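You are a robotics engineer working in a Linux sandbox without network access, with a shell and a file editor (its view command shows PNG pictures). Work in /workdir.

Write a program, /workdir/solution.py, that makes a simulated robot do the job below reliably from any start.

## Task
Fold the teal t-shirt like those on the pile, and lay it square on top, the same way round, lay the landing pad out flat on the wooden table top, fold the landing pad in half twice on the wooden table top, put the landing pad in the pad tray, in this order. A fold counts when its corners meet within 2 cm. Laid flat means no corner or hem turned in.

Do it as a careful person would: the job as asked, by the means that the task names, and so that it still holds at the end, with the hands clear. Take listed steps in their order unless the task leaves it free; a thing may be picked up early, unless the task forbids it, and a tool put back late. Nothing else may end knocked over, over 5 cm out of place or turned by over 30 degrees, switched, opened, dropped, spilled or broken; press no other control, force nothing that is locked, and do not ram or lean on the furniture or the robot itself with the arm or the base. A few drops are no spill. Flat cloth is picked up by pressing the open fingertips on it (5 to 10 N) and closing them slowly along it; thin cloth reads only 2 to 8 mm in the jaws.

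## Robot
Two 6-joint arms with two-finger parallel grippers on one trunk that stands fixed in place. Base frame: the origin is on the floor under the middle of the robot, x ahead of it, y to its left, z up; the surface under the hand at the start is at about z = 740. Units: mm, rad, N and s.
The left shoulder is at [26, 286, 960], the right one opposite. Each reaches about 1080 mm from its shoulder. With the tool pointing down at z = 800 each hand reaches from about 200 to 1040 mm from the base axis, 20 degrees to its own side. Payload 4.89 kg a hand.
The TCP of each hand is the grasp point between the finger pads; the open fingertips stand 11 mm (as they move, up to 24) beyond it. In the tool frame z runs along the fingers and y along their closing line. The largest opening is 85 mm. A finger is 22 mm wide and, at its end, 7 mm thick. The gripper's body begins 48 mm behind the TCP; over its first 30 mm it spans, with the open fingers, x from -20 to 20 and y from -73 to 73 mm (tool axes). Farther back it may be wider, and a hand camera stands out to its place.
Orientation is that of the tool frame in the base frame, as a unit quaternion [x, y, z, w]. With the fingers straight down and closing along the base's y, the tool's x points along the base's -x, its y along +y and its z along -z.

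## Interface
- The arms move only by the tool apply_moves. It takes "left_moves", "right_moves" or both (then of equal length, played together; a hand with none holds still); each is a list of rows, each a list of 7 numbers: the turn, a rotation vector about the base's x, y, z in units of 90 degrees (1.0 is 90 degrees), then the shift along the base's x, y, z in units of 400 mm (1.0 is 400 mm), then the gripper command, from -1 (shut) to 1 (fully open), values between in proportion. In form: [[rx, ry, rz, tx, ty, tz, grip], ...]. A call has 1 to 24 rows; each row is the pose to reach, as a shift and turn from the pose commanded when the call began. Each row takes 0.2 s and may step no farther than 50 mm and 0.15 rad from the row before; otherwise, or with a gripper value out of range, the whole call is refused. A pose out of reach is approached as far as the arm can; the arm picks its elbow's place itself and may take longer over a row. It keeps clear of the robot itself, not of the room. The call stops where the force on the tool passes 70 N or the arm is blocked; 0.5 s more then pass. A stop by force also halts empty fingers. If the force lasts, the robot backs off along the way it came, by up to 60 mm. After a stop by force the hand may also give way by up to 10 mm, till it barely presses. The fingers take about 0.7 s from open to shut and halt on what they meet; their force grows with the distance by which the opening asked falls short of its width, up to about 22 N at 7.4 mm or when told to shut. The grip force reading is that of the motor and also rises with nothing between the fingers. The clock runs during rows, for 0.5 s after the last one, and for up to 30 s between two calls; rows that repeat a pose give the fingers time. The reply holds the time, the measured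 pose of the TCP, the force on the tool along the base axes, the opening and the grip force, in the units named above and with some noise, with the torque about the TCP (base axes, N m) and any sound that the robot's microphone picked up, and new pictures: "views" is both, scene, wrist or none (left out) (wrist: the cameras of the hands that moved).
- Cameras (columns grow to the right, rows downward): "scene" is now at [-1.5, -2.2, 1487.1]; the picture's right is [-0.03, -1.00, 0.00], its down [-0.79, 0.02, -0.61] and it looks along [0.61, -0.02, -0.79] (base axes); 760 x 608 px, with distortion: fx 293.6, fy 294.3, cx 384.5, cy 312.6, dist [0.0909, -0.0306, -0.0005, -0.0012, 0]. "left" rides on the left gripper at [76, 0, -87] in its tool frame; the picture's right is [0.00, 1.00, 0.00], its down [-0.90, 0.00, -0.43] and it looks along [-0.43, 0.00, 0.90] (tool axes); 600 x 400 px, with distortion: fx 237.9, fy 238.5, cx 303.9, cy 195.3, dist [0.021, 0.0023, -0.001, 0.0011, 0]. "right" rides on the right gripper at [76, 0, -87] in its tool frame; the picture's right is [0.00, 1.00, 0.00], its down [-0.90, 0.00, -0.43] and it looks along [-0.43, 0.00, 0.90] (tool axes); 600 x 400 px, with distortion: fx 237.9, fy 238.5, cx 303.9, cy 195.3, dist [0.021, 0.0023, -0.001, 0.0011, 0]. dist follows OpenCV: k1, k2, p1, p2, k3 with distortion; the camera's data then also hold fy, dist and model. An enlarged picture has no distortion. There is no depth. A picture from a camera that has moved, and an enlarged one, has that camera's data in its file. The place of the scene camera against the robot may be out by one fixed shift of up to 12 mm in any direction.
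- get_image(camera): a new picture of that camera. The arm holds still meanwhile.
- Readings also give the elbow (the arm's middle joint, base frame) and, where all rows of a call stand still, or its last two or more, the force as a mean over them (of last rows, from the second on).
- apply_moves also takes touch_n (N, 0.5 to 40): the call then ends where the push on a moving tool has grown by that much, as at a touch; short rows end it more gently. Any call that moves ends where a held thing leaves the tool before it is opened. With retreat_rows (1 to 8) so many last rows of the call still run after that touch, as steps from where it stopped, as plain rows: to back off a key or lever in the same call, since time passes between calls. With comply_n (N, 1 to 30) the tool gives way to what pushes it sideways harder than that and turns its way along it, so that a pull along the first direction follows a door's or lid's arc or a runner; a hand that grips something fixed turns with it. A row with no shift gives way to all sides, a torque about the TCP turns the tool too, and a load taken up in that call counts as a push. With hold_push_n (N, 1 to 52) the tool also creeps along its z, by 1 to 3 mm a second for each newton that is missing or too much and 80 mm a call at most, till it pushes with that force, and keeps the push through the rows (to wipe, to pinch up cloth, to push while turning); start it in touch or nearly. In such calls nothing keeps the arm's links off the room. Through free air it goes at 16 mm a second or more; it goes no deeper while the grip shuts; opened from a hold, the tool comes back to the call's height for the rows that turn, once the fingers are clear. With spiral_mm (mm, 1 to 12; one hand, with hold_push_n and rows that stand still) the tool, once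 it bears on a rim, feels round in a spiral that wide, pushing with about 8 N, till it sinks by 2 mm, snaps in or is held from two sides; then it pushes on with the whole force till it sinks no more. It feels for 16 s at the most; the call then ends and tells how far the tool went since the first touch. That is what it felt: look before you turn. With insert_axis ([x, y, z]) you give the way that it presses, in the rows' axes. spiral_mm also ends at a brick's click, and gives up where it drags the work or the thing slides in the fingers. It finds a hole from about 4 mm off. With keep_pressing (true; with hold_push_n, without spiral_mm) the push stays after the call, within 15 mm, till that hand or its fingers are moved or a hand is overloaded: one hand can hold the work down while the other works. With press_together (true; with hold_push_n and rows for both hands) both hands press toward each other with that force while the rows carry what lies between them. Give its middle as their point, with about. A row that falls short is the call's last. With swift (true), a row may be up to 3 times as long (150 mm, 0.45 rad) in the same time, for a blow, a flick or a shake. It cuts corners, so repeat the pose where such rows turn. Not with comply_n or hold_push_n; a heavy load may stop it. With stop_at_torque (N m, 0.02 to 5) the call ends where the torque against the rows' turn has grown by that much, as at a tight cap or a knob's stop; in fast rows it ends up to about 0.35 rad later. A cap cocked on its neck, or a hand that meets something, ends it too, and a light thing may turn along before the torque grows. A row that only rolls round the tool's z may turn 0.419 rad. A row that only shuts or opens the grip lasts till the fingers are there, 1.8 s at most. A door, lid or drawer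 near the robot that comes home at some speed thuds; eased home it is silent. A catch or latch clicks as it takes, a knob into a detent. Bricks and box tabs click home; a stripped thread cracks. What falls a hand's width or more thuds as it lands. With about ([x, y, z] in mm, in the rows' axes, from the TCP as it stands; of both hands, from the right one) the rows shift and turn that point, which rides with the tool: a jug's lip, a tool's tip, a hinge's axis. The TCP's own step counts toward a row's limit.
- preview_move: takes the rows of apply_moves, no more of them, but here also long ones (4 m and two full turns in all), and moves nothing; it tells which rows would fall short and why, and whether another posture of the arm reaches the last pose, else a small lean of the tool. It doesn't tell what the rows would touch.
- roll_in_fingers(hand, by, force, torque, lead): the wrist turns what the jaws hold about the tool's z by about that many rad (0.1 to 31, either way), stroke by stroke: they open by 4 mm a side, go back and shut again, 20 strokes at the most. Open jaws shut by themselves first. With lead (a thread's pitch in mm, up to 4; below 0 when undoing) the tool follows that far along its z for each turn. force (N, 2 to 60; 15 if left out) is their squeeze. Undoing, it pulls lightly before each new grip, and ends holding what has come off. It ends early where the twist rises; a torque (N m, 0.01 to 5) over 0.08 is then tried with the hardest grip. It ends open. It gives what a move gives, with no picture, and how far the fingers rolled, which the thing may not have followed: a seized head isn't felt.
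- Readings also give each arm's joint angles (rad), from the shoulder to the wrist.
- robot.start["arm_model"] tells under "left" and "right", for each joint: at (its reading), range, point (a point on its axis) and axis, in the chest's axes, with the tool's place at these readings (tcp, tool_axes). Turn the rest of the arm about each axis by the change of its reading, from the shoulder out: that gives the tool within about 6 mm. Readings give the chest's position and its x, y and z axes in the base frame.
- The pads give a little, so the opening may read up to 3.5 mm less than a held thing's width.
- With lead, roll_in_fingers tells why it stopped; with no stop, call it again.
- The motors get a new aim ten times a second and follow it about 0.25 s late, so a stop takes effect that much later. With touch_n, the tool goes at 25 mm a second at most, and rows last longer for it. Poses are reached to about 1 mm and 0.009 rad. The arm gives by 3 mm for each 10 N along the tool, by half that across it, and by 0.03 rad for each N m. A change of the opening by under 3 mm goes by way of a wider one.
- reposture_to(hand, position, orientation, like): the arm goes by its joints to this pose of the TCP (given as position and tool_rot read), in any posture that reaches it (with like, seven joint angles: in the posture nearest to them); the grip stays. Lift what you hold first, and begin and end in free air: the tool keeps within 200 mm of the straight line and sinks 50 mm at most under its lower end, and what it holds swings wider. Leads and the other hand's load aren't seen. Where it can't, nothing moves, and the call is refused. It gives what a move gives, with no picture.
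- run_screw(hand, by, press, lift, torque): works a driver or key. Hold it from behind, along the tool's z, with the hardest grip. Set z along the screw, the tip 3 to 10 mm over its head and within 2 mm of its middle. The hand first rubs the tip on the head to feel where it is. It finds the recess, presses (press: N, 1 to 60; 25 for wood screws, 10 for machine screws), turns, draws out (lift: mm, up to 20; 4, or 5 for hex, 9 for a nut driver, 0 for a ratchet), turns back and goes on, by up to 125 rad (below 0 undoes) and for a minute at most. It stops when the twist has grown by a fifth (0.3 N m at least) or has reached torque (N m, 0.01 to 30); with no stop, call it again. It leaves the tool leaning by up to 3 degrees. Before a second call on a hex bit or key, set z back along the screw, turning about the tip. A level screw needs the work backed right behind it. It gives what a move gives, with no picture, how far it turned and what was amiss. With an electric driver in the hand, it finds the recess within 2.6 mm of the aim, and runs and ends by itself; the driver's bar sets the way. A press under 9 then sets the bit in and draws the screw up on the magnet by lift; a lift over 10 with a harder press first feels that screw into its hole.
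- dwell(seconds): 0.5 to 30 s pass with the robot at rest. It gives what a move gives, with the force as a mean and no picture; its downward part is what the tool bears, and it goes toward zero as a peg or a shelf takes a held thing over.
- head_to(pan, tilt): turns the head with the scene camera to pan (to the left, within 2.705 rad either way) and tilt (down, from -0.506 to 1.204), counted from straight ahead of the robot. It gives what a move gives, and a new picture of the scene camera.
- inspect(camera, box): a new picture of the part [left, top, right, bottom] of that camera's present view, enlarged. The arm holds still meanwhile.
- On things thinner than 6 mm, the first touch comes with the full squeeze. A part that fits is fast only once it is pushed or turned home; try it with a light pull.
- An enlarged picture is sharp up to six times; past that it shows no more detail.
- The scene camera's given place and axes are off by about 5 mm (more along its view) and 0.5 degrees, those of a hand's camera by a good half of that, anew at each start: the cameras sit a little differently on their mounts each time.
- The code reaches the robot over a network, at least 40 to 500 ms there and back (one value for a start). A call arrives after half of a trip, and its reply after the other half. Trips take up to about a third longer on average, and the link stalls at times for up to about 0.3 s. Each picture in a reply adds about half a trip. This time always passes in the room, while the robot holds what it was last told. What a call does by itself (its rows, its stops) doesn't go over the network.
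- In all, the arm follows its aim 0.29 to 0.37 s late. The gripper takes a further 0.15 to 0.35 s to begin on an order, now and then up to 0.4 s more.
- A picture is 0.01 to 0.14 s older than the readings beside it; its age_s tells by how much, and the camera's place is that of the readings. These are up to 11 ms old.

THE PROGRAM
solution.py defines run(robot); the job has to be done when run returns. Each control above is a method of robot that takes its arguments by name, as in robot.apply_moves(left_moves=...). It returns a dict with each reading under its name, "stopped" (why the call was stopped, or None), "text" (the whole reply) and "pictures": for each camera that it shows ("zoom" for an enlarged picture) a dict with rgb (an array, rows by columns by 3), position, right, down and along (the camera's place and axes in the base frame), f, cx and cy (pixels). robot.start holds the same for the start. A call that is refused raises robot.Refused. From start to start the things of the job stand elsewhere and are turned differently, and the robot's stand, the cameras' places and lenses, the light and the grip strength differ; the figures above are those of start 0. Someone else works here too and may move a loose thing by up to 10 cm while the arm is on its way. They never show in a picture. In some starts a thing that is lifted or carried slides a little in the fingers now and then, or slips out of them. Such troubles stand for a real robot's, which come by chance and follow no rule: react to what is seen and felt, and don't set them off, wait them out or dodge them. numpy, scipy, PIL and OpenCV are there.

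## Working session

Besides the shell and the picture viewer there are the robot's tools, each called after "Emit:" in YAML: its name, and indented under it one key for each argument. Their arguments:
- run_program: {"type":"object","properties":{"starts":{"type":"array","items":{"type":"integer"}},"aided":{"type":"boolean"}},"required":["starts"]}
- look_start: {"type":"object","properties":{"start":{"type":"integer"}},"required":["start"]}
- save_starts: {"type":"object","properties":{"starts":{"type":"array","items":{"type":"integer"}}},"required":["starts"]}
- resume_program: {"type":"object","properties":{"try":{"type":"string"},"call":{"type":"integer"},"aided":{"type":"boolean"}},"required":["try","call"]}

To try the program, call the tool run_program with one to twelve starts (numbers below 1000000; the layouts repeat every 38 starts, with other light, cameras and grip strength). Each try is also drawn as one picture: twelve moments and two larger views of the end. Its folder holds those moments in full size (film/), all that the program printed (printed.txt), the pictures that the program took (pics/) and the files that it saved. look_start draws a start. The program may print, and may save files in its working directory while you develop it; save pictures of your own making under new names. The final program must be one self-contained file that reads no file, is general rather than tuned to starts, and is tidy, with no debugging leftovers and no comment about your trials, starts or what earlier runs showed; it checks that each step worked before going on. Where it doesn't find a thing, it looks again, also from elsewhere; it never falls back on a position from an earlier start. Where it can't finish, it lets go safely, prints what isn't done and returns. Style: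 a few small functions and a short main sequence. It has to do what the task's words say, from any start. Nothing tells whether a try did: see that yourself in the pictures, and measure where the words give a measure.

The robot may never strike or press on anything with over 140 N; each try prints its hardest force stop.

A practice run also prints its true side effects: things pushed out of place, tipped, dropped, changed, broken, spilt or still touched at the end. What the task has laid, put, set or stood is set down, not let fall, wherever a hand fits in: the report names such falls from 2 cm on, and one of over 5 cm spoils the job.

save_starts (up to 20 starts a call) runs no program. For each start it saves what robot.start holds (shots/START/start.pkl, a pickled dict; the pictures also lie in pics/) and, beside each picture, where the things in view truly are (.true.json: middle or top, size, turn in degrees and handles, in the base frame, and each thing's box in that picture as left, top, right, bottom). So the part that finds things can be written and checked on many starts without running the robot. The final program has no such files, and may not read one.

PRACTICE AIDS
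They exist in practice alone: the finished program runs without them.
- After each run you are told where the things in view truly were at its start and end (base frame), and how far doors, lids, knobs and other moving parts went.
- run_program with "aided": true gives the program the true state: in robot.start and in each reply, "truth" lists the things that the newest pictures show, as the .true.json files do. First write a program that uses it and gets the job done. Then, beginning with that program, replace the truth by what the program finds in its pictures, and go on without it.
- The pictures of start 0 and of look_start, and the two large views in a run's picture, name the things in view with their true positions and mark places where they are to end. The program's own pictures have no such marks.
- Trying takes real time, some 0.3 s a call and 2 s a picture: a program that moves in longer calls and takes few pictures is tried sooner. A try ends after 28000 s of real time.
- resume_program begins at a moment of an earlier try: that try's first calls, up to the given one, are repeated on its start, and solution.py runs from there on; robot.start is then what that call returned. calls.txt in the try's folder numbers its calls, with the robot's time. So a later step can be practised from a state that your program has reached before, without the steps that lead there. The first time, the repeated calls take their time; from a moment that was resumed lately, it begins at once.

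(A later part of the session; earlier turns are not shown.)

```bash
cd /workdir && ls && wc -l src/*.py dev/*.py
```

```text
__pycache__
dev
my
old
pics
runs
shots
solution.py
src
start0
tools
   105 src/00_head.py
   165 src/10_arms.py
   143 src/20_eye.py
   120 src/30_cloth.py
   175 src/40_job.py
   152 dev/base.py
    61 dev/dbg.py
    40 dev/e1.py
    58 dev/e10.py
    61 dev/e2.py
    36 dev/e3.py
    18 dev/e4.py
    96 dev/e5.py
   106 dev/e6.py
    25 dev/e7.py
    57 dev/e8.py
    82 dev/e9.py
     6 dev/ident.py
     8 dev/once.py
    43 dev/padonly.py
    88 dev/spy.py
    33 dev/v14.py
    81 dev/v16.py
    90 dev/v17.py
   105 dev/v18.py
    59 dev/v19.py
    84 dev/v20.py
    94 dev/v21.py
   125 dev/v22.py
   128 dev/v23.py
   135 dev/v24.py
   141 dev/v25.py
    39 dev/x.py
  2759 total
```

```bash
cd /workdir && cat src/00_head.py src/10_arms.py
```

```text
"""Folds the t-shirt onto the pile; lays the landing pad out, folds it twice and puts it in its tray.

Every fold is made alike: two hands pinch the cloth on the fold line, lift it till it hangs, and lay it down again.
"""
import itertools

import cv2
import numpy as np
from scipy import ndimage
from scipy.optimize import least_squares
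from scipy.spatial.transform import Rotation as Rot

HANDS = ("left", "right")
SIDE = {"left": 1, "right": -1}
UP = np.array([0.0, 0.0, 1.0])
QUARTER = np.pi / 2
TABLE = 740.0               # height of the table top
TIP = 24.0                  # shut fingertips beyond the TCP
REACH = 803.0               # usable stretch from shoulder to wrist
PAD_SIDE = 380.0
PILE_TOP = 42.0
TRAY_RIM = 35.0


class Failed(Exception):
    """A step did not work out."""


def require(condition, otherwise):
    if not condition:
        raise Failed(otherwise)


# ---------------------------------------------------------------- geometry

def unit(angle):
    return np.array([np.cos(angle), np.sin(angle)])


def heading(v):
    return float(np.arctan2(v[1], v[0]))


def wrap(angle, period=2 * np.pi):
    return (angle + period / 2) % period - period / 2


def area(outline):
    return cv2.contourArea(np.float32(outline))


def hull(outline):
    return cv2.convexHull(np.float32(outline))[:, 0]


def depth(outline, point):
    """How far the point lies inside the outline."""
    return cv2.pointPolygonTest(np.float32(outline), (float(point[0]), float(point[1])), True)


def evenly(outline, step=3.0):
    ring = np.vstack([outline, outline[:1]])
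    way = np.r_[0, np.cumsum(np.linalg.norm(np.diff(ring, axis=0), axis=1))]
    return np.stack([np.interp(np.arange(0, way[-1] + 1e-6, step), way, axis) for axis in ring.T], 1)


class Frame:
    """A rectangle on the table: u runs along its angle, v to the left of that."""

    def __init__(self, centre, angle, size=(0, 0)):
        self.centre, self.angle, self.size = np.array(centre, float), angle, np.array(size, float)
        self.axes = np.array([unit(angle), unit(angle + QUARTER)])

    @classmethod
    def fitted(cls, outline, near):
        """The rectangle that follows an outline's sides, with u the direction closest to `near`."""
        chords = (outline - np.roll(outline, 12, 0)) @ [1, 1j]
        axes = cls((0, 0), near + wrap(np.angle((chords ** 4).sum()) / 4 - near, QUARTER))
        low, high = np.percentile(axes.local(outline), [5, 95], axis=0)
        return cls(axes.at(*(low + high) / 2), axes.angle, high - low)

    def at(self, u, v=0.0):
        return self.centre + (u, v) @ self.axes

    def local(self, points):
        return (points - self.centre) @ self.axes.T

    def turned(self, quarters):
        return Frame(self.centre, self.angle + quarters * QUARTER, np.roll(self.size, quarters))

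    def lengthwise(self):
        """The same rectangle with u along its long side, away from the robot."""
        return self.turned(-1 if self.angle > 0 else 1) if self.size[1] > 1.4 * self.size[0] else self

    def edges(self, outline, u):
        """The v of the outline's left and right edge at u."""
        local = self.local(outline)
        off = np.abs(local[:, 0] - u)
        across = local[off < off.min() + 5, 1]
        return np.array([across.max(), across.min()])

    def rim(self):
        return evenly(self.centre + np.array([(1, 1), (-1, 1), (-1, -1), (1, -1)]) * self.size / 2 @ self.axes, 24)


# ---------------------------------------------------------------- arms

def pose(xy, height, yaw=0.0, lean=(0, 0), opening=0.0):
    """Fingertips at xy and height over the table; the wrist leans toward `lean` (rad)."""
    return np.array([xy[0], xy[1], height, yaw, lean[0], lean[1], opening], float)


def moved(p, by=(0, 0, 0), opening=None):
    return np.r_[p[:3] + by, p[3:6], p[6] if opening is None else opening]


def rotation(p):
    return Rot.from_rotvec([-p[5], p[4], 0]) * Rot.from_quat([-np.sin(p[3] / 2), np.cos(p[3] / 2), 0, 0])


def tcp(p):
    return p[:3] + TABLE * UP - rotation(p).apply(TIP * UP)


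def arm_shape(hand, p):
    """The arm's stretch, its pan angle and balls (x, y, z, radius) that cover its links."""
    tx, ty, tz = rotation(p).as_matrix().T
    base = np.array([60.0, 420.0 * SIDE[hand], 960.0])
    tip = p[:3] + TABLE * UP
    wrist = tip - 266 * tz
    span = max(np.hypot(*(wrist - base)[:2]), 135)
    pan = heading(wrist - base) + SIDE[hand] * np.arcsin(134 / span)
    out, left = np.r_[unit(pan), 0], np.r_[unit(pan + np.pi / 2), 0]
    inward = -SIDE[hand] * left
    link = np.cross(tz, left)
    link /= np.linalg.norm(link)
    knuckle = wrist - 100 * link
    far, high = (knuckle - base) @ out, (knuckle - base)[2]
    stretch = np.hypot(far, high)
    rise = np.arctan2(high, far) + np.arccos(np.clip((stretch ** 2 + 425 ** 2 - 392 ** 2) / (850 * stretch), -1, 1))
    elbow = base + 425 * (np.cos(rise) * out + np.sin(rise) * UP)
    rods = [(base - 120 * UP, base, 70, 3), (base, base + 150 * inward, 90, 3),
            (base + 138 * inward, elbow + 138 * inward, 64, 9), (elbow, elbow + 150 * inward, 98, 3),
            (elbow, knuckle - 127 * inward, 44, 9), (knuckle - 145 * inward, knuckle, 44, 4),
            (knuckle - 20 * link, wrist, 44, 4), (wrist - 20 * tz, tip - 110 * tz, 44, 5),
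            (tip - 90 * tz - 42 * ty, tip - 90 * tz + 42 * ty, 26, 3),
            (tip - 115 * tz + 50 * tx, tip - 115 * tz + 80 * tx, 25, 2), (tip - 50 * tz, tip - 12 * tz, 18, 2)]
    balls = [np.c_[np.linspace(a, b, n), np.full(n, r)] for a, b, r, n in rods]
    return stretch, pan, np.vstack(balls)


def reaching(hand, p):
    """The pose, leaned toward the shoulder as far as it takes to reach it."""
    home = np.array([60, 420 * SIDE[hand]]) - p[:2]
    p = p.copy()
    for _ in range(40):
        if arm_shape(hand, p)[0] <= REACH:
            break
        p[4:6] += 0.03 * home / np.linalg.norm(home)
    return p


def arm_gap(step):
    a, b = (arm_shape(h, step[h])[2] for h in HANDS)
    return (np.linalg.norm(a[:, None, :3] - b[None, :, :3], axis=2) - a[:, None, 3] - b[None, :, 3]).min()


def eased(step, gap=15):
    """The step, with the wrists leaned so that the arms reach it and keep apart."""
    for lean in np.arange(0, 0.5, 0.04):
        poses = {h: reaching(h, p + pose((0, 0), 0, 0, (0, SIDE[h] * lean))) for h, p in step.items()}
        if len(poses) < 2 or arm_gap(poses) > gap:
            break
    return poses


def straight(start, end, pace):
    """The rows from one step to another."""
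    change = {h: end[h] - start[h] for h in start}
    n = int(max(max(np.linalg.norm(d[:3]) / pace, np.linalg.norm(d[3:6]) / 0.11) for d in change.values())) + 1
    return [{h: start[h] + change[h] * (i + 1) / n for h in start} for i in range(n)]


def feasible(step, spare=70):
    """Whether the two arms can take these poses with little leaning."""
    for hand, p in step.items():
        stretch, pan, _ = arm_shape(hand, p)
        if not 180 < stretch < REACH + spare or abs(p[3] - pan) > 3:
            return False
    return arm_gap({h: reaching(h, p) for h, p in step.items()}) > 15


class Arms:
    """Moves the hands through poses, each step given as {hand: pose}."""

    def __init__(self, robot):
        self.robot, self.state, self.laden = robot, robot.start, []
        self.grip = {h: self.opening(h) if self.opening(h) > 18 else 0.0 for h in HANDS}

    def opening(self, hand):
        return self.state[hand + "_opening"]

    def at(self, hand):
        rot = Rot.from_quat(self.state[hand + "_tool_rot"])
        back = -rot.apply(UP)
        lean = back[:2] / np.sinc(np.arccos(min(back[2], 1.0)) / np.pi)
        ahead = (Rot.from_rotvec([lean[1], -lean[0], 0]) * rot).apply([-1, 0, 0])
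        tip = np.array(self.state[hand + "_position"]) - TIP * back
        pan = -SIDE[hand] * self.state[hand + "_joint angles"][0]
        return pose(tip, tip[2] - TABLE, pan + wrap(heading(ahead) - pan), lean, self.grip[hand])

    def play(self, rows, **options):
        moves = {}
        for h in rows[0]:
            now = self.at(h)
            moves[h + "_moves"] = [np.r_[(rotation(r[h]) * rotation(now).inv()).as_rotvec() / (np.pi / 2),
                                         (tcp(r[h]) - tcp(now)) / 400,
                                         np.clip(r[h][6] / 42.5 - 1, -1, 1)].tolist() for r in rows]
        self.state = self.robot.apply_moves(**moves, **options)
        self.grip.update({h: p[6] for h, p in rows[-1].items()})

    def go(self, *steps, pace=42):
        """Runs through the steps at `pace` mm a row, and goes on if cloth slips from a hand."""
        rows = [{h: self.at(h) for h in steps[0]}]
        for step in steps:
            way = straight(rows[-1], eased(step), pace)
            if len(step) == 2 and min(map(arm_gap, way)) < 10:
                way = straight(rows[-1], eased(min(way, key=arm_gap), 30), pace)
                way += straight(way[-1], eased(step), pace)
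            rows += way
        del rows[0]
        while rows:
            self.play(rows[:24])
            misses = [max(np.linalg.norm((self.at(h) - p)[:6] * np.repeat([1, 150], 3)) for h, p in row.items())
                      for row in rows[:24]]
            if "left the tool" in (self.state["stopped"] or ""):
                return self.go(*rows[np.argmin(misses):], pace=pace + 1)
            require(not self.state["stopped"] and misses[-1] < 16, "an arm was held up")
            rows = rows[24:]

    def park(self, aside=0):
        """Takes the hands out of the head camera's view."""
        self.put_down()
        risen = {h: moved(self.at(h), max(150 - self.at(h)[2], 0) * UP) for h in HANDS}
        parked = {"left": pose((560 - aside, 580 + aside), 300), "right": pose((560 - aside, -680 - aside / 2), 300)}
        if any(np.linalg.norm(risen[h][:3] - parked[h][:3]) > 10 for h in HANDS):
            self.go(risen, parked)

    def holding(self, hands):
        return all(self.opening(h) > 0.8 for h in hands)

    def tension(self):
        """The pull of what is stretched between the hands."""
        pull = np.subtract(self.state["right_wrist_force"], self.state["left_wrist_force"])
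        return pull[:2] @ unit(heading(self.at("left") - self.at("right"))) / 2

    def let_go(self, opening):
        opened = {h: moved(self.at(h), opening=opening) for h in self.laden}
        self.laden = []
        self.play([opened])
        self.go({h: moved(p, -rotation(p).apply(40 * UP)) for h, p in opened.items()}, pace=15)

    def put_down(self):
        """Lowers whatever the hands hold till they touch, and lets go."""
        if self.laden:
            now = {h: self.at(h) for h in self.laden}
            self.play(straight(now, {h: moved(p, min(15 - p[2], 0) * UP) for h, p in now.items()}, 20), touch_n=4)
            self.let_go(50)
```

```bash
cd /workdir && cat src/20_eye.py
```

```text
# ---------------------------------------------------------------- pictures

# log(red / green) and log(blue / green), counted from those of the wood
TINTS = {"wood": (0, 0), "face": (0.43, -0.49), "back": (0.43, -0.17), "grey": (-0.22, 0.35),
         "teal": (-0.8, 0.42), "blue": (-0.69, 0.9), "joint": (-0.58, 0.57)}
COLOURS = {"t-shirt": ["teal"], "pile": ["teal"], "pad": ["face", "back"], "tray": ["blue"]}


def project(cam, points):
    seen = (np.asarray(points, float) - cam["position"]) @ np.c_[cam["right"], cam["down"], cam["along"]]
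    flat = seen[..., :2] / np.maximum(seen[..., 2:], 1)
    k1, k2 = cam.get("dist", (0, 0))[:2]
    r2 = np.minimum((flat ** 2).sum(-1, keepdims=True), 2)
    return flat * (1 + k1 * r2 + k2 * r2 ** 2) * cam["f"] + (cam["cx"], cam["cy"])


def raised(xy, height):
    xy = np.atleast_2d(xy)
    return np.c_[xy, np.full(len(xy), TABLE + height)]


def corrected(cam, error):
    turn = Rot.from_rotvec(error[3:])
    return {**cam, "position": cam["position"] + error[:3], **{k: turn.apply(cam[k]) for k in ("right", "down", "along")}}


def morph(mask, how, size):
    return cv2.morphologyEx(np.uint8(mask), how, cv2.getStructuringElement(cv2.MORPH_ELLIPSE, (size | 1, size | 1)))


class View:
    """An undistorted picture with its pixels sorted by colour."""

    def __init__(self, cam):
        self.cam = cam
        self.logs = np.log(cv2.GaussianBlur(np.float32(cam["rgb"]), (0, 0), 1) + 4)
        tint = self.logs[..., ::2] - self.logs[..., 1:2]
        wood = np.abs(tint - (0.24, -0.39)).max(-1) < 0.16
        tint -= np.median(tint[wood], 0) if wood.any() else (0.24, -0.39)
        self.light = self.logs[..., 1] - np.median(self.logs[wood | ~wood.any(), 1])
        self.kind = np.argmin([np.linalg.norm(tint - t, axis=-1) for t in TINTS.values()], 0)

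    def mask(self, *tints):
        return np.isin(self.kind, [list(TINTS).index(t) for t in tints])

    def share(self, tints, places, height=0):
        """The part of these places on the table that shows one of the tints."""
        pixels = project(self.cam, raised(places, height))
        return ndimage.map_coordinates(np.float32(self.mask(*tints)), pixels.T[::-1], order=0).mean()

    def on_plane(self, pixels, height):
        c = self.cam
        flat = (np.atleast_2d(pixels) - (c["cx"], c["cy"])) / c["f"]
        rays = flat @ [c["right"], c["down"]] + c["along"]
        return c["position"][:2] + rays[:, :2] * (TABLE + height - c["position"][2]) / np.minimum(rays[:, 2:], -0.05)

    def outlines(self, tints, height):
        """The outlines in mm of the sizeable patches of these tints with their white print, the largest first."""
        mask = morph(self.mask(*tints), cv2.MORPH_OPEN, 3)
        white = self.mask("grey") & (self.light > 0) & morph(mask, cv2.MORPH_DILATE, int(self.cam["f"] / 22))
        if "face" in tints:
            mask = morph(mask | morph(white, cv2.MORPH_OPEN, 3), cv2.MORPH_CLOSE, 7)
        found = sorted(cv2.findContours(mask, cv2.RETR_EXTERNAL, cv2.CHAIN_APPROX_NONE)[0], key=cv2.contourArea)
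        outlines = [self.on_plane(c[:, 0], height) for c in found[::-1]]
        return [evenly(o) for o in outlines if area(o) > 12000 and np.linalg.norm(o.mean(0)) < 1400]


class Eye:
    """Finds things on the table in enlarged pictures."""

    def __init__(self, robot, arms):
        self.robot, self.arms, self.error, self.pan = robot, arms, np.zeros(6), None

    def turn(self, pan):
        if pan != self.pan:
            self.pan, self.scene = pan, self.robot.head_to(pan=pan - 0.1, tilt=0.92)["pictures"]["scene"]

    def look(self, places=None, height=0, camera="scene"):
        cam = self.scene if camera == "scene" else self.robot.start["pictures"][camera]
        size = np.array(cam["rgb"].shape[1::-1])
        box = np.r_[0, 0, size]
        if places is not None:
            pixels = project(cam, raised(places, height))
            low = np.clip(pixels.min(0) - 25, 0, size - 60)
            box = np.r_[low, np.clip(pixels.max(0) + 25, low + 60, size)]
        zoom = self.robot.inspect(camera=camera, box=box.astype(int).tolist())["pictures"]["zoom"]
        return View(corrected(zoom, self.error * (camera == "scene")))

    def find(self, thing, height, near=None, rank=0):
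        """The outline of a thing: the patch nearest to a place, or else that of this rank in size."""
        for aside, pan in ((0, 0), (200, 0), (200, 0.45), (200, -0.45)):
            self.arms.park(aside)
            self.turn(pan)
            patches = self.look().outlines(COLOURS[thing], height)[rank:]
            if not patches:
                continue
            rough = patches[0] if near is None else max(patches, key=lambda o: depth(o, near))
            self.view = self.look(rough, height)
            patches = [o for o in self.view.outlines(COLOURS[thing], height) if depth(hull(o), rough.mean(0)) > 0]
            if patches:
                return patches[0]
        raise Failed(f"the {thing} is nowhere to be seen")

    def confirm(self, outline, height):
        """Makes sure that no bare table shows where a thing was seen."""
        inward = outline.mean(0) - outline
        inside = outline + 10 * inward / np.linalg.norm(inward, axis=1, keepdims=True)
        inside = [p for p in inside if depth(outline, p) > 5]
        require(self.look(outline, height).share(["wood"], inside, height) < 0.07, "something has been moved")

    def fingertip(self, p):
        """The camera, the end of the dark fingers at pose p, and the pixel where it shows."""
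        view = self.look(Frame(p[:2], 0, (120, 120)).rim(), p[2])
        end = p[:3] + TABLE * UP + rotation(p).apply([11, 0, -7])
        at, back = project(view.cam, [end, end - rotation(p).apply(UP)])
        steps = np.array([at - back, (at - back)[::-1] * (-1, 1)])
        light = view.logs.max(-1)
        pixels = np.stack(np.indices(light.shape)[::-1], -1)
        ahead, aside = np.moveaxis((pixels - at) @ np.linalg.inv(steps), -1, 0)
        near = (np.abs(aside) < 45) & (np.abs(ahead + 10) < 45)
        dark = (light < np.percentile(light[near], 3) + 0.4) & ~view.mask("teal", "blue")
        dark = near & (morph(dark, cv2.MORPH_OPEN, 7) > 0)
        if not dark.any():
            return None
        last = np.percentile(ahead[dark], 99.5)
        middle = np.percentile(aside[dark & (ahead > last - 10)], [3, 97]).mean()
        return view.cam, end, at + (last, middle) @ steps

    def calibrate(self):
        """Finds how the head camera sits on its mount, from where it sees the fingertips."""
        self.turn(0)
        sights = []
        for spots in (((720, 200), (720, -400)), ((470, 130), (520, -330)), ((480, -80), (740, -240))):
            self.arms.go({h: pose(xy, 90, heading(xy), 0.45 * unit(heading(xy))) for h, xy in zip(HANDS, spots)})
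            sights += filter(None, (self.fingertip(self.arms.at(h)) for h in HANDS))
        scale = np.repeat([8, 0.008], 3)

        def misfit(e):
            return np.concatenate([e] + [(project(corrected(c, e * scale), p) - seen) * 1000 / c["f"] for c, p, seen in sights])
        rough = least_squares(misfit, np.zeros(6), loss="soft_l1").x
        self.error += least_squares(misfit, rough, loss="cauchy", f_scale=2).x * scale
```

```bash
cd /workdir && cat src/30_cloth.py src/40_job.py
```

```text
# ---------------------------------------------------------------- handling cloth

# Ways to lay hanging cloth down: (u, height, lean along u) of the hands, in the frame that the cloth is to fill
SIDES_UNDER = [(120, 345, 0), (-75, 151, 0), (70, 14, 0.6)]
HEM_UNDER = [(130, 205, 0), (120, 195, 0), (-95, 25, -0.6)]
SPREAD = [(-220, 460, 0), (-215, 350, 0), (119, 45, 0), (159, 12, 0)]
DOUBLED = [(-110, 215, 0), (-105, 180, 0), (80, 11, 0.6)]
# Turns of the two hands that make their jaws close along u, or across it
ALONG, ACROSS = (-QUARTER, QUARTER), (0, 0)


def abreast(frame, half, u, height, lean=0.0, turns=ALONG, opening=0.0):
    """Both hands side by side in a frame, leaning apart if they are close."""
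    splay = np.interp(half, (90, 130), (0.2, 0)) * abs(np.sin(turns[0]))
    return {h: pose(frame.at(u, SIDE[h] * half), height, frame.angle + turn, (lean, SIDE[h] * splay) @ frame.axes, opening)
            for h, turn in zip(HANDS, turns)}


def between(left, right):
    """The frame and the half distance of two hands at these places."""
    return Frame((left + right) / 2, wrap(heading(left - right) - QUARTER)), np.linalg.norm(left - right) / 2


class Bench:
    """The robot at its table."""

    def __init__(self, robot):
        self.arms = Arms(robot)
        self.eye = Eye(robot, self.arms)
        self.table, self.seen, self.pinched = None, {}, []

    def find(self, thing, height, near=None, rank=0):
        self.seen[thing] = self.eye.find(thing, height, near, rank)
        return self.seen[thing]

    def room(self, thing, wishes, steps):
        """The frame nearest to one of the wishes that is free for a thing and lets the arms run steps(frame)."""
        others = [hull(o) for name, o in self.seen.items() if name != thing]
        shifts = itertools.product(range(-300, 301, 30), range(-510, 511, 30), range(-300, 301, 75))
        for (x, y, turn), wish in itertools.product(sorted(shifts, key=np.linalg.norm), wishes):
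            frame = Frame(wish.centre + (x, y), wish.angle + turn / 500, wish.size)
            if (all(depth(self.table, p) > 25 and all(depth(o, p) < -35 for o in others) for p in frame.rim())
                    and all(map(feasible, steps(frame)))):
                return frame
        raise Failed(f"there is no room for the {thing}")

    def pinch(self, thing, grips, inward=(0, 0)):
        """Presses the open fingers on the cloth and shuts them, the hands giving way by `inward`."""
        arms = self.arms
        arms.go(*({h: moved(p, z * UP) for h, p in grips.items()} for z in (130, 65)))
        self.eye.confirm(self.seen[thing], min(p[2] for p in grips.values()))
        self.pinched = [p[:2] for p in grips.values()]
        arms.go({h: moved(p, rotation(p).apply(13 * (p[6] / 85) ** 2.3 * UP)) for h, p in grips.items()}, pace=25)
        now, arms.laden = {h: arms.at(h) for h in grips}, list(grips)
        arms.play([{h: moved(p, SIDE[h] * part * np.r_[inward, 0], p[6] * (1 - part)) for h, p in now.items()}
                   for part in ((0, 0, 0.33, 0.67, 1, 1, 1) if any(inward) else (0, 0, 1, 1))], hold_push_n=7.5)
        arms.play([{h: moved(arms.at(h), 1.5 * UP) for h in grips}] * 3)
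        require(arms.holding(grips), f"a pinch missed the {thing}")

    def take(self, thing, left, right, height=2, turns=ALONG, opening=48, slack=15):
        """Pinches cloth at two places, raises it a little and draws it taut."""
        frame, half = between(left, right)
        inward = 20 if turns == ACROSS else 0
        self.pinch(thing, abreast(frame, half, 0, height, 0, turns, opening), -inward * frame.axes[1])
        half -= inward
        for half in np.arange(half, half + slack + 1, 3 if slack < 20 else 6):
            self.arms.go(*[abreast(frame, half, 0, 60, 0, turns)] * 4)
            require(self.arms.holding(HANDS), f"the {thing} slipped out")
            if self.arms.tension() > 2:
                break

    def lay(self, thing, wishes, way):
        """Lifts what both hands hold till it hangs, and lays it down near one of the wishes."""
        here, half = between(*(self.arms.at(h)[:2] for h in HANDS))
        half -= max(self.arms.tension() - 4, 0) / 1.5
        turns = [self.arms.at(h)[3] - here.angle for h in HANDS]

        def steps(frame):
            return [abreast(frame, half, *point, turns) for point in way]
        frame = self.room(thing, wishes, lambda f: steps(f) + [abreast(f.lengthwise(), f.size.min() / 2 - 20, 0, 0)])
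        first, *rest = steps(frame)
        halfway = Frame((3 * here.centre + frame.at(way[0][0])) / 4, (3 * here.angle + frame.angle) / 4)
        self.arms.go(abreast(halfway, half, 0, way[0][1], 0, turns), first, pace=32)
        self.arms.go(*rest, pace=22)
        self.pinched = [p[:2] for p in rest[-1].values()]
        return frame

    def smooth_out(self, ahead):
        """Undoes the pleats of two pinches: the fingers open on the table while the hands move apart."""
        frame, half = between(*(self.arms.at(h)[:2] for h in HANDS))
        self.arms.go(abreast(frame, half, 0, 2, 0, ACROSS), pace=10)
        self.arms.play([eased(abreast(frame, half + 27 * part, ahead * u, 2 - 4 * part ** 2, 0, ACROSS, 54 * part))
                        for part, u in zip((0, 0, 0.2, 0.4, 0.6, 0.8, 1, 1, 1, 1), (0,) * 7 + (7, 14, 21))], hold_push_n=5)
        self.arms.let_go(54)

    def halve(self, thing, frame, wishes, way, insets=(17, 17), u=0, **grip):
        """Folds the cloth that fills the frame across its middle."""
        left, right = frame.edges(self.seen[thing], u) - np.multiply(insets, (1, -1))
        self.take(thing, frame.at(u, left), frame.at(u, right), **grip)
        laid = self.lay(thing, wishes, way)
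        self.arms.let_go(26)
        return laid

    def tow(self, thing, hand, pack, goal, onto, inset, turn, heights, overrun):
        """Draws folded cloth by its leading edge from the frame `pack` up into the frame `goal`."""
        grip, clear, rest = heights
        lead = pack.size[0] / 2 - inset

        def at(frame, ahead, height, opening=0):
            return {hand: pose(frame.at(lead + ahead), height, frame.angle + turn, opening=opening)}
        self.pinch(thing, at(pack, 0, grip, 56))
        run_up = np.clip(-goal.local(pack.centre)[0] - 40, 120, 260)
        self.arms.go(at(pack, 5, grip + 45), pace=20)
        require(self.arms.holding([hand]), f"the {thing} slipped out")
        self.arms.go(at(pack, 20, grip + 55), at(goal, -run_up, clear), pace=20)
        self.eye.confirm(self.seen[onto], 20)
        self.arms.go(at(goal, -110, clear), at(goal, overrun - 20, rest + 32), at(goal, overrun, rest), pace=16)
        self.arms.let_go(40)


# ---------------------------------------------------------------- the t-shirt

def survey(bench):
    bench.eye.calibrate()
    bench.arms.park()
    wood = bench.eye.look().outlines(["wood"], 0)
    require(wood, "the table is nowhere to be seen")
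    bench.table = hull(np.vstack(wood))
    bench.find("tray", TRAY_RIM / 2)
    bench.find("pad", 2)
    bench.find("pile", PILE_TOP / 2, rank=1)
    return from_above(bench, PILE_TOP - 8)


def from_above(bench, height):
    """The frame of what tops the pile, as the right hand's camera sees it."""
    middle = bench.seen["pile"].mean(0)
    bench.arms.go({"right": pose(middle + (25, 0), 290, 0, (0.1, 0), 85)})
    patches = bench.eye.look(camera="right").outlines(COLOURS["pile"], height)
    require(patches, "the pile is nowhere to be seen")
    return Frame.fitted(max(patches, key=lambda o: depth(o, middle)), 0)


def fold_sides(bench, pile):
    """Lifts the shirt by its left fold line and lays it down with both sides underneath."""
    outline = bench.find("t-shirt", 3)
    shirt = Frame.fitted(outline, pile.angle)
    hem = -shirt.size[0] / 2
    line = shirt.edges(outline, hem + 100).mean() + 0.45 * pile.size[1]
    shoulder, hem = shirt.turned(-1).edges(outline, -line)
    bench.take("t-shirt", shirt.at(hem + 16, line), shirt.at(shoulder - 18, line), 4, (-QUARTER, -QUARTER))
    wish = Frame(shirt.at(30, -40), 0.87, (pile.size[1], shoulder - hem))
    laid = bench.lay("t-shirt", [wish], SIDES_UNDER)
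    bench.arms.let_go(26)
    strip = Frame.fitted(bench.find("t-shirt", 10, laid.centre), laid.angle - QUARTER)
    require(abs(strip.size[1] - pile.size[1]) < 45 and strip.size[0] > 1.7 * pile.size[0], "the shirt's sides are not folded")
    return strip


def fold_across(bench, strip, pile):
    """Lifts the strip by its middle and lays it beside the pile, the hem under the neck."""
    strip = Frame.fitted(bench.find("t-shirt", 10, strip.centre), strip.angle)
    wish = Frame(pile.at(0, 340), pile.angle, pile.size)
    laid = bench.halve("t-shirt", strip, [wish], HEM_UNDER, (20, 20), height=8, slack=0)
    pack = Frame.fitted(bench.find("t-shirt", 16, laid.centre), laid.angle)
    require(np.abs(pack.size - pile.size).max() < 45, "the shirt is not folded across")
    return pack


def stack(bench, pack, pile):
    bench.find("pile", PILE_TOP / 2, pile.centre)
    pack = Frame.fitted(bench.find("t-shirt", 16, pack.centre), pack.angle)
    pile = from_above(bench, PILE_TOP - 8)
    bench.tow("t-shirt", "right", pack.turned(-1), pile.turned(-1), "pile", 38, QUARTER, (14, PILE_TOP + 58, PILE_TOP + 20), -2)
    bench.arms.park()
    top = from_above(bench, PILE_TOP + 16)
    require(np.linalg.norm(top.centre - pile.centre) < 30 and (top.size < pile.size + 45).all(), "the shirt is not square on the pile")
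    del bench.seen["t-shirt"]


# ---------------------------------------------------------------- the landing pad

def corners(outline):
    """The outline's pointed corners: their tips, their inward directions and how far they are from square."""
    before, after = (np.roll(outline, k, 0) - outline for k in (10, -10))
    sense = np.sign(cv2.contourArea(np.float32(outline), True))
    angles = np.angle((before @ [1, 1j]) / (after @ [1, 1j])) * sense % (2 * np.pi)
    tips = np.flatnonzero((angles == ndimage.minimum_filter1d(angles, 21, mode="wrap")) & (angles < 2.4))
    return [(outline[i], unit(heading(before[i] + after[i])), abs(angles[i] - QUARTER)) for i in tips]


def clear_grip(bench, grip, toward):
    """The place to pinch, shifted toward another till the fingers are on the table and off the tray."""
    jaws = np.outer((-26, 0, 26), unit(heading(toward - grip)))
    for place in np.linspace(grip, toward, 20):
        if all(depth(bench.table, p) > 12 and depth(bench.seen["tray"], p) < -18 for p in place + jaws):
            break
    return place


def corner_grips(bench, outline):
    """Places to pinch at the two corners that most likely end one edge and have not been pleated."""
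    choices = []
    for (left, into_left, odd_left), (right, into_right, odd_right) in itertools.permutations(corners(outline), 2):
        frame, half = between(left, right)
        wanted = np.array([left + 22 * into_left - 22 * frame.axes[1], right + 22 * into_right + 22 * frame.axes[1]])
        grips = [clear_grip(bench, p, wanted.mean(0)) for p in wanted]
        line, apart = between(*grips)
        if half > 70 and abs(frame.angle) < 1.7 and all(feasible(abreast(line, w, 0, 0, turns=ACROSS), 0) for w in (apart, apart - 20)):
            spread = min(half, PAD_SIDE / 2) / 2 + 2 * abs(frame.local(outline.mean(0))[0])
            pleats = sum(np.linalg.norm(p - q) < 70 for p in grips for q in bench.pinched)
            flaws = 40 * (odd_left + odd_right + abs(frame.angle)) + 100 * pleats + np.linalg.norm(grips - wanted)
            choices.append((spread - flaws, grips))
    require(choices, "the pad shows no corners to take it by")
    return max(choices, key=lambda choice: choice[0])[1]


def lay_flat(bench):
    """Lifts the pad by two corners and lays it down face up."""
    outline = bench.find("pad", 2)
    face_up = bench.eye.view.mask("face").sum() > bench.eye.view.mask("back").sum()
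    grips = corner_grips(bench, outline)
    line, half = between(*grips)
    ahead = 1 if (line.local(outline.mean(0))[0] < 0) == face_up else -1
    bench.take("pad", *grips, turns=ACROSS, slack=0.7 * PAD_SIDE - half)
    laid = bench.lay("pad", [Frame((560, -30), 0, (PAD_SIDE + 20, PAD_SIDE + 20))], np.multiply(SPREAD, (ahead, 1, 1)))
    bench.smooth_out(ahead)
    outline = bench.find("pad", 2)
    flat = Frame.fitted(outline, laid.angle)
    tips = Frame(flat.centre, flat.angle, (PAD_SIDE, PAD_SIDE)).rim()
    require(min(depth(outline, p) for p in tips) > -22 and area(outline) > 0.94 * PAD_SIDE ** 2, "the pad does not lie flat")
    return flat


def fold_once(bench, flat):
    laid = bench.halve("pad", flat, [Frame((540, -30), -0.7, (PAD_SIDE / 2, PAD_SIDE))], DOUBLED, u=-3)
    half = Frame.fitted(bench.find("pad", 5), laid.angle)
    require(np.abs(half.size - laid.size).max() < 20, "the corners of the first fold do not meet")
    return half


def fold_again(bench, half):
    """Folds the doubled pad and lays it before the tray, the new fold toward it."""
    tray = Frame.fitted(bench.find("tray", TRAY_RIM / 2), QUARTER / 2)
    wishes = [Frame(side.at(-320), side.angle, (PAD_SIDE / 2, PAD_SIDE / 2)) for side in map(tray.turned, (-1, 0, 1))]
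    insets = (17, 9) if half.angle > 0 else (9, 17)
    laid = bench.halve("pad", half.lengthwise(), wishes, DOUBLED, insets, height=4, opening=56)
    pack = Frame.fitted(bench.find("pad", 10), laid.angle)
    require(np.abs(pack.size - laid.size).max() < 30, "the corners of the second fold do not meet")
    return pack


def fold_pad(bench):
    flat = attempt(5, lay_flat, bench)
    return fold_again(bench, fold_once(bench, flat))


def put_in_tray(bench, pack):
    pack = Frame.fitted(bench.find("pad", 10), pack.angle)
    outline = bench.find("tray", TRAY_RIM / 2)
    tray = Frame.fitted(outline, heading(outline.mean(0) - pack.at(-200)))
    bench.tow("pad", "left", pack, tray, "tray", 18, 0, (8, TRAY_RIM + 48, 20), 8)
    outline = bench.find("pad", 14)
    require((np.abs(tray.local(outline)) < tray.size / 2 - 15).all(), "the pad is not inside the tray")


# ---------------------------------------------------------------- the job

def attempt(tries, step, bench, *known):
    """Repeats a step till it works; after a failure the hands first set down what they hold."""
    for left in reversed(range(tries)):
        try:
            return step(bench, *known)
        except (Failed, bench.arms.robot.Refused) as why:
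            print(f"{step.__name__}: {why}")
            bench.arms.put_down()
            require(left, why)


def run(robot):
    bench = Bench(robot)
    to_do = ["fold the t-shirt", "lay it on the pile", "lay out and fold the landing pad", "put it in the tray"]
    try:
        pile = attempt(2, survey, bench)
        strip = attempt(3, fold_sides, bench, pile)
        shirt = attempt(3, fold_across, bench, strip, pile)
        to_do.pop(0)
        attempt(3, stack, bench, shirt, pile)
        to_do.pop(0)
        pad = attempt(4, fold_pad, bench)
        to_do.pop(0)
        attempt(3, put_in_tray, bench, pad)
        print("The job is done.")
    except (Failed, robot.Refused) as why:
        print(f"Gave up, as {why}. Not done: {', '.join(to_do)}.")
```

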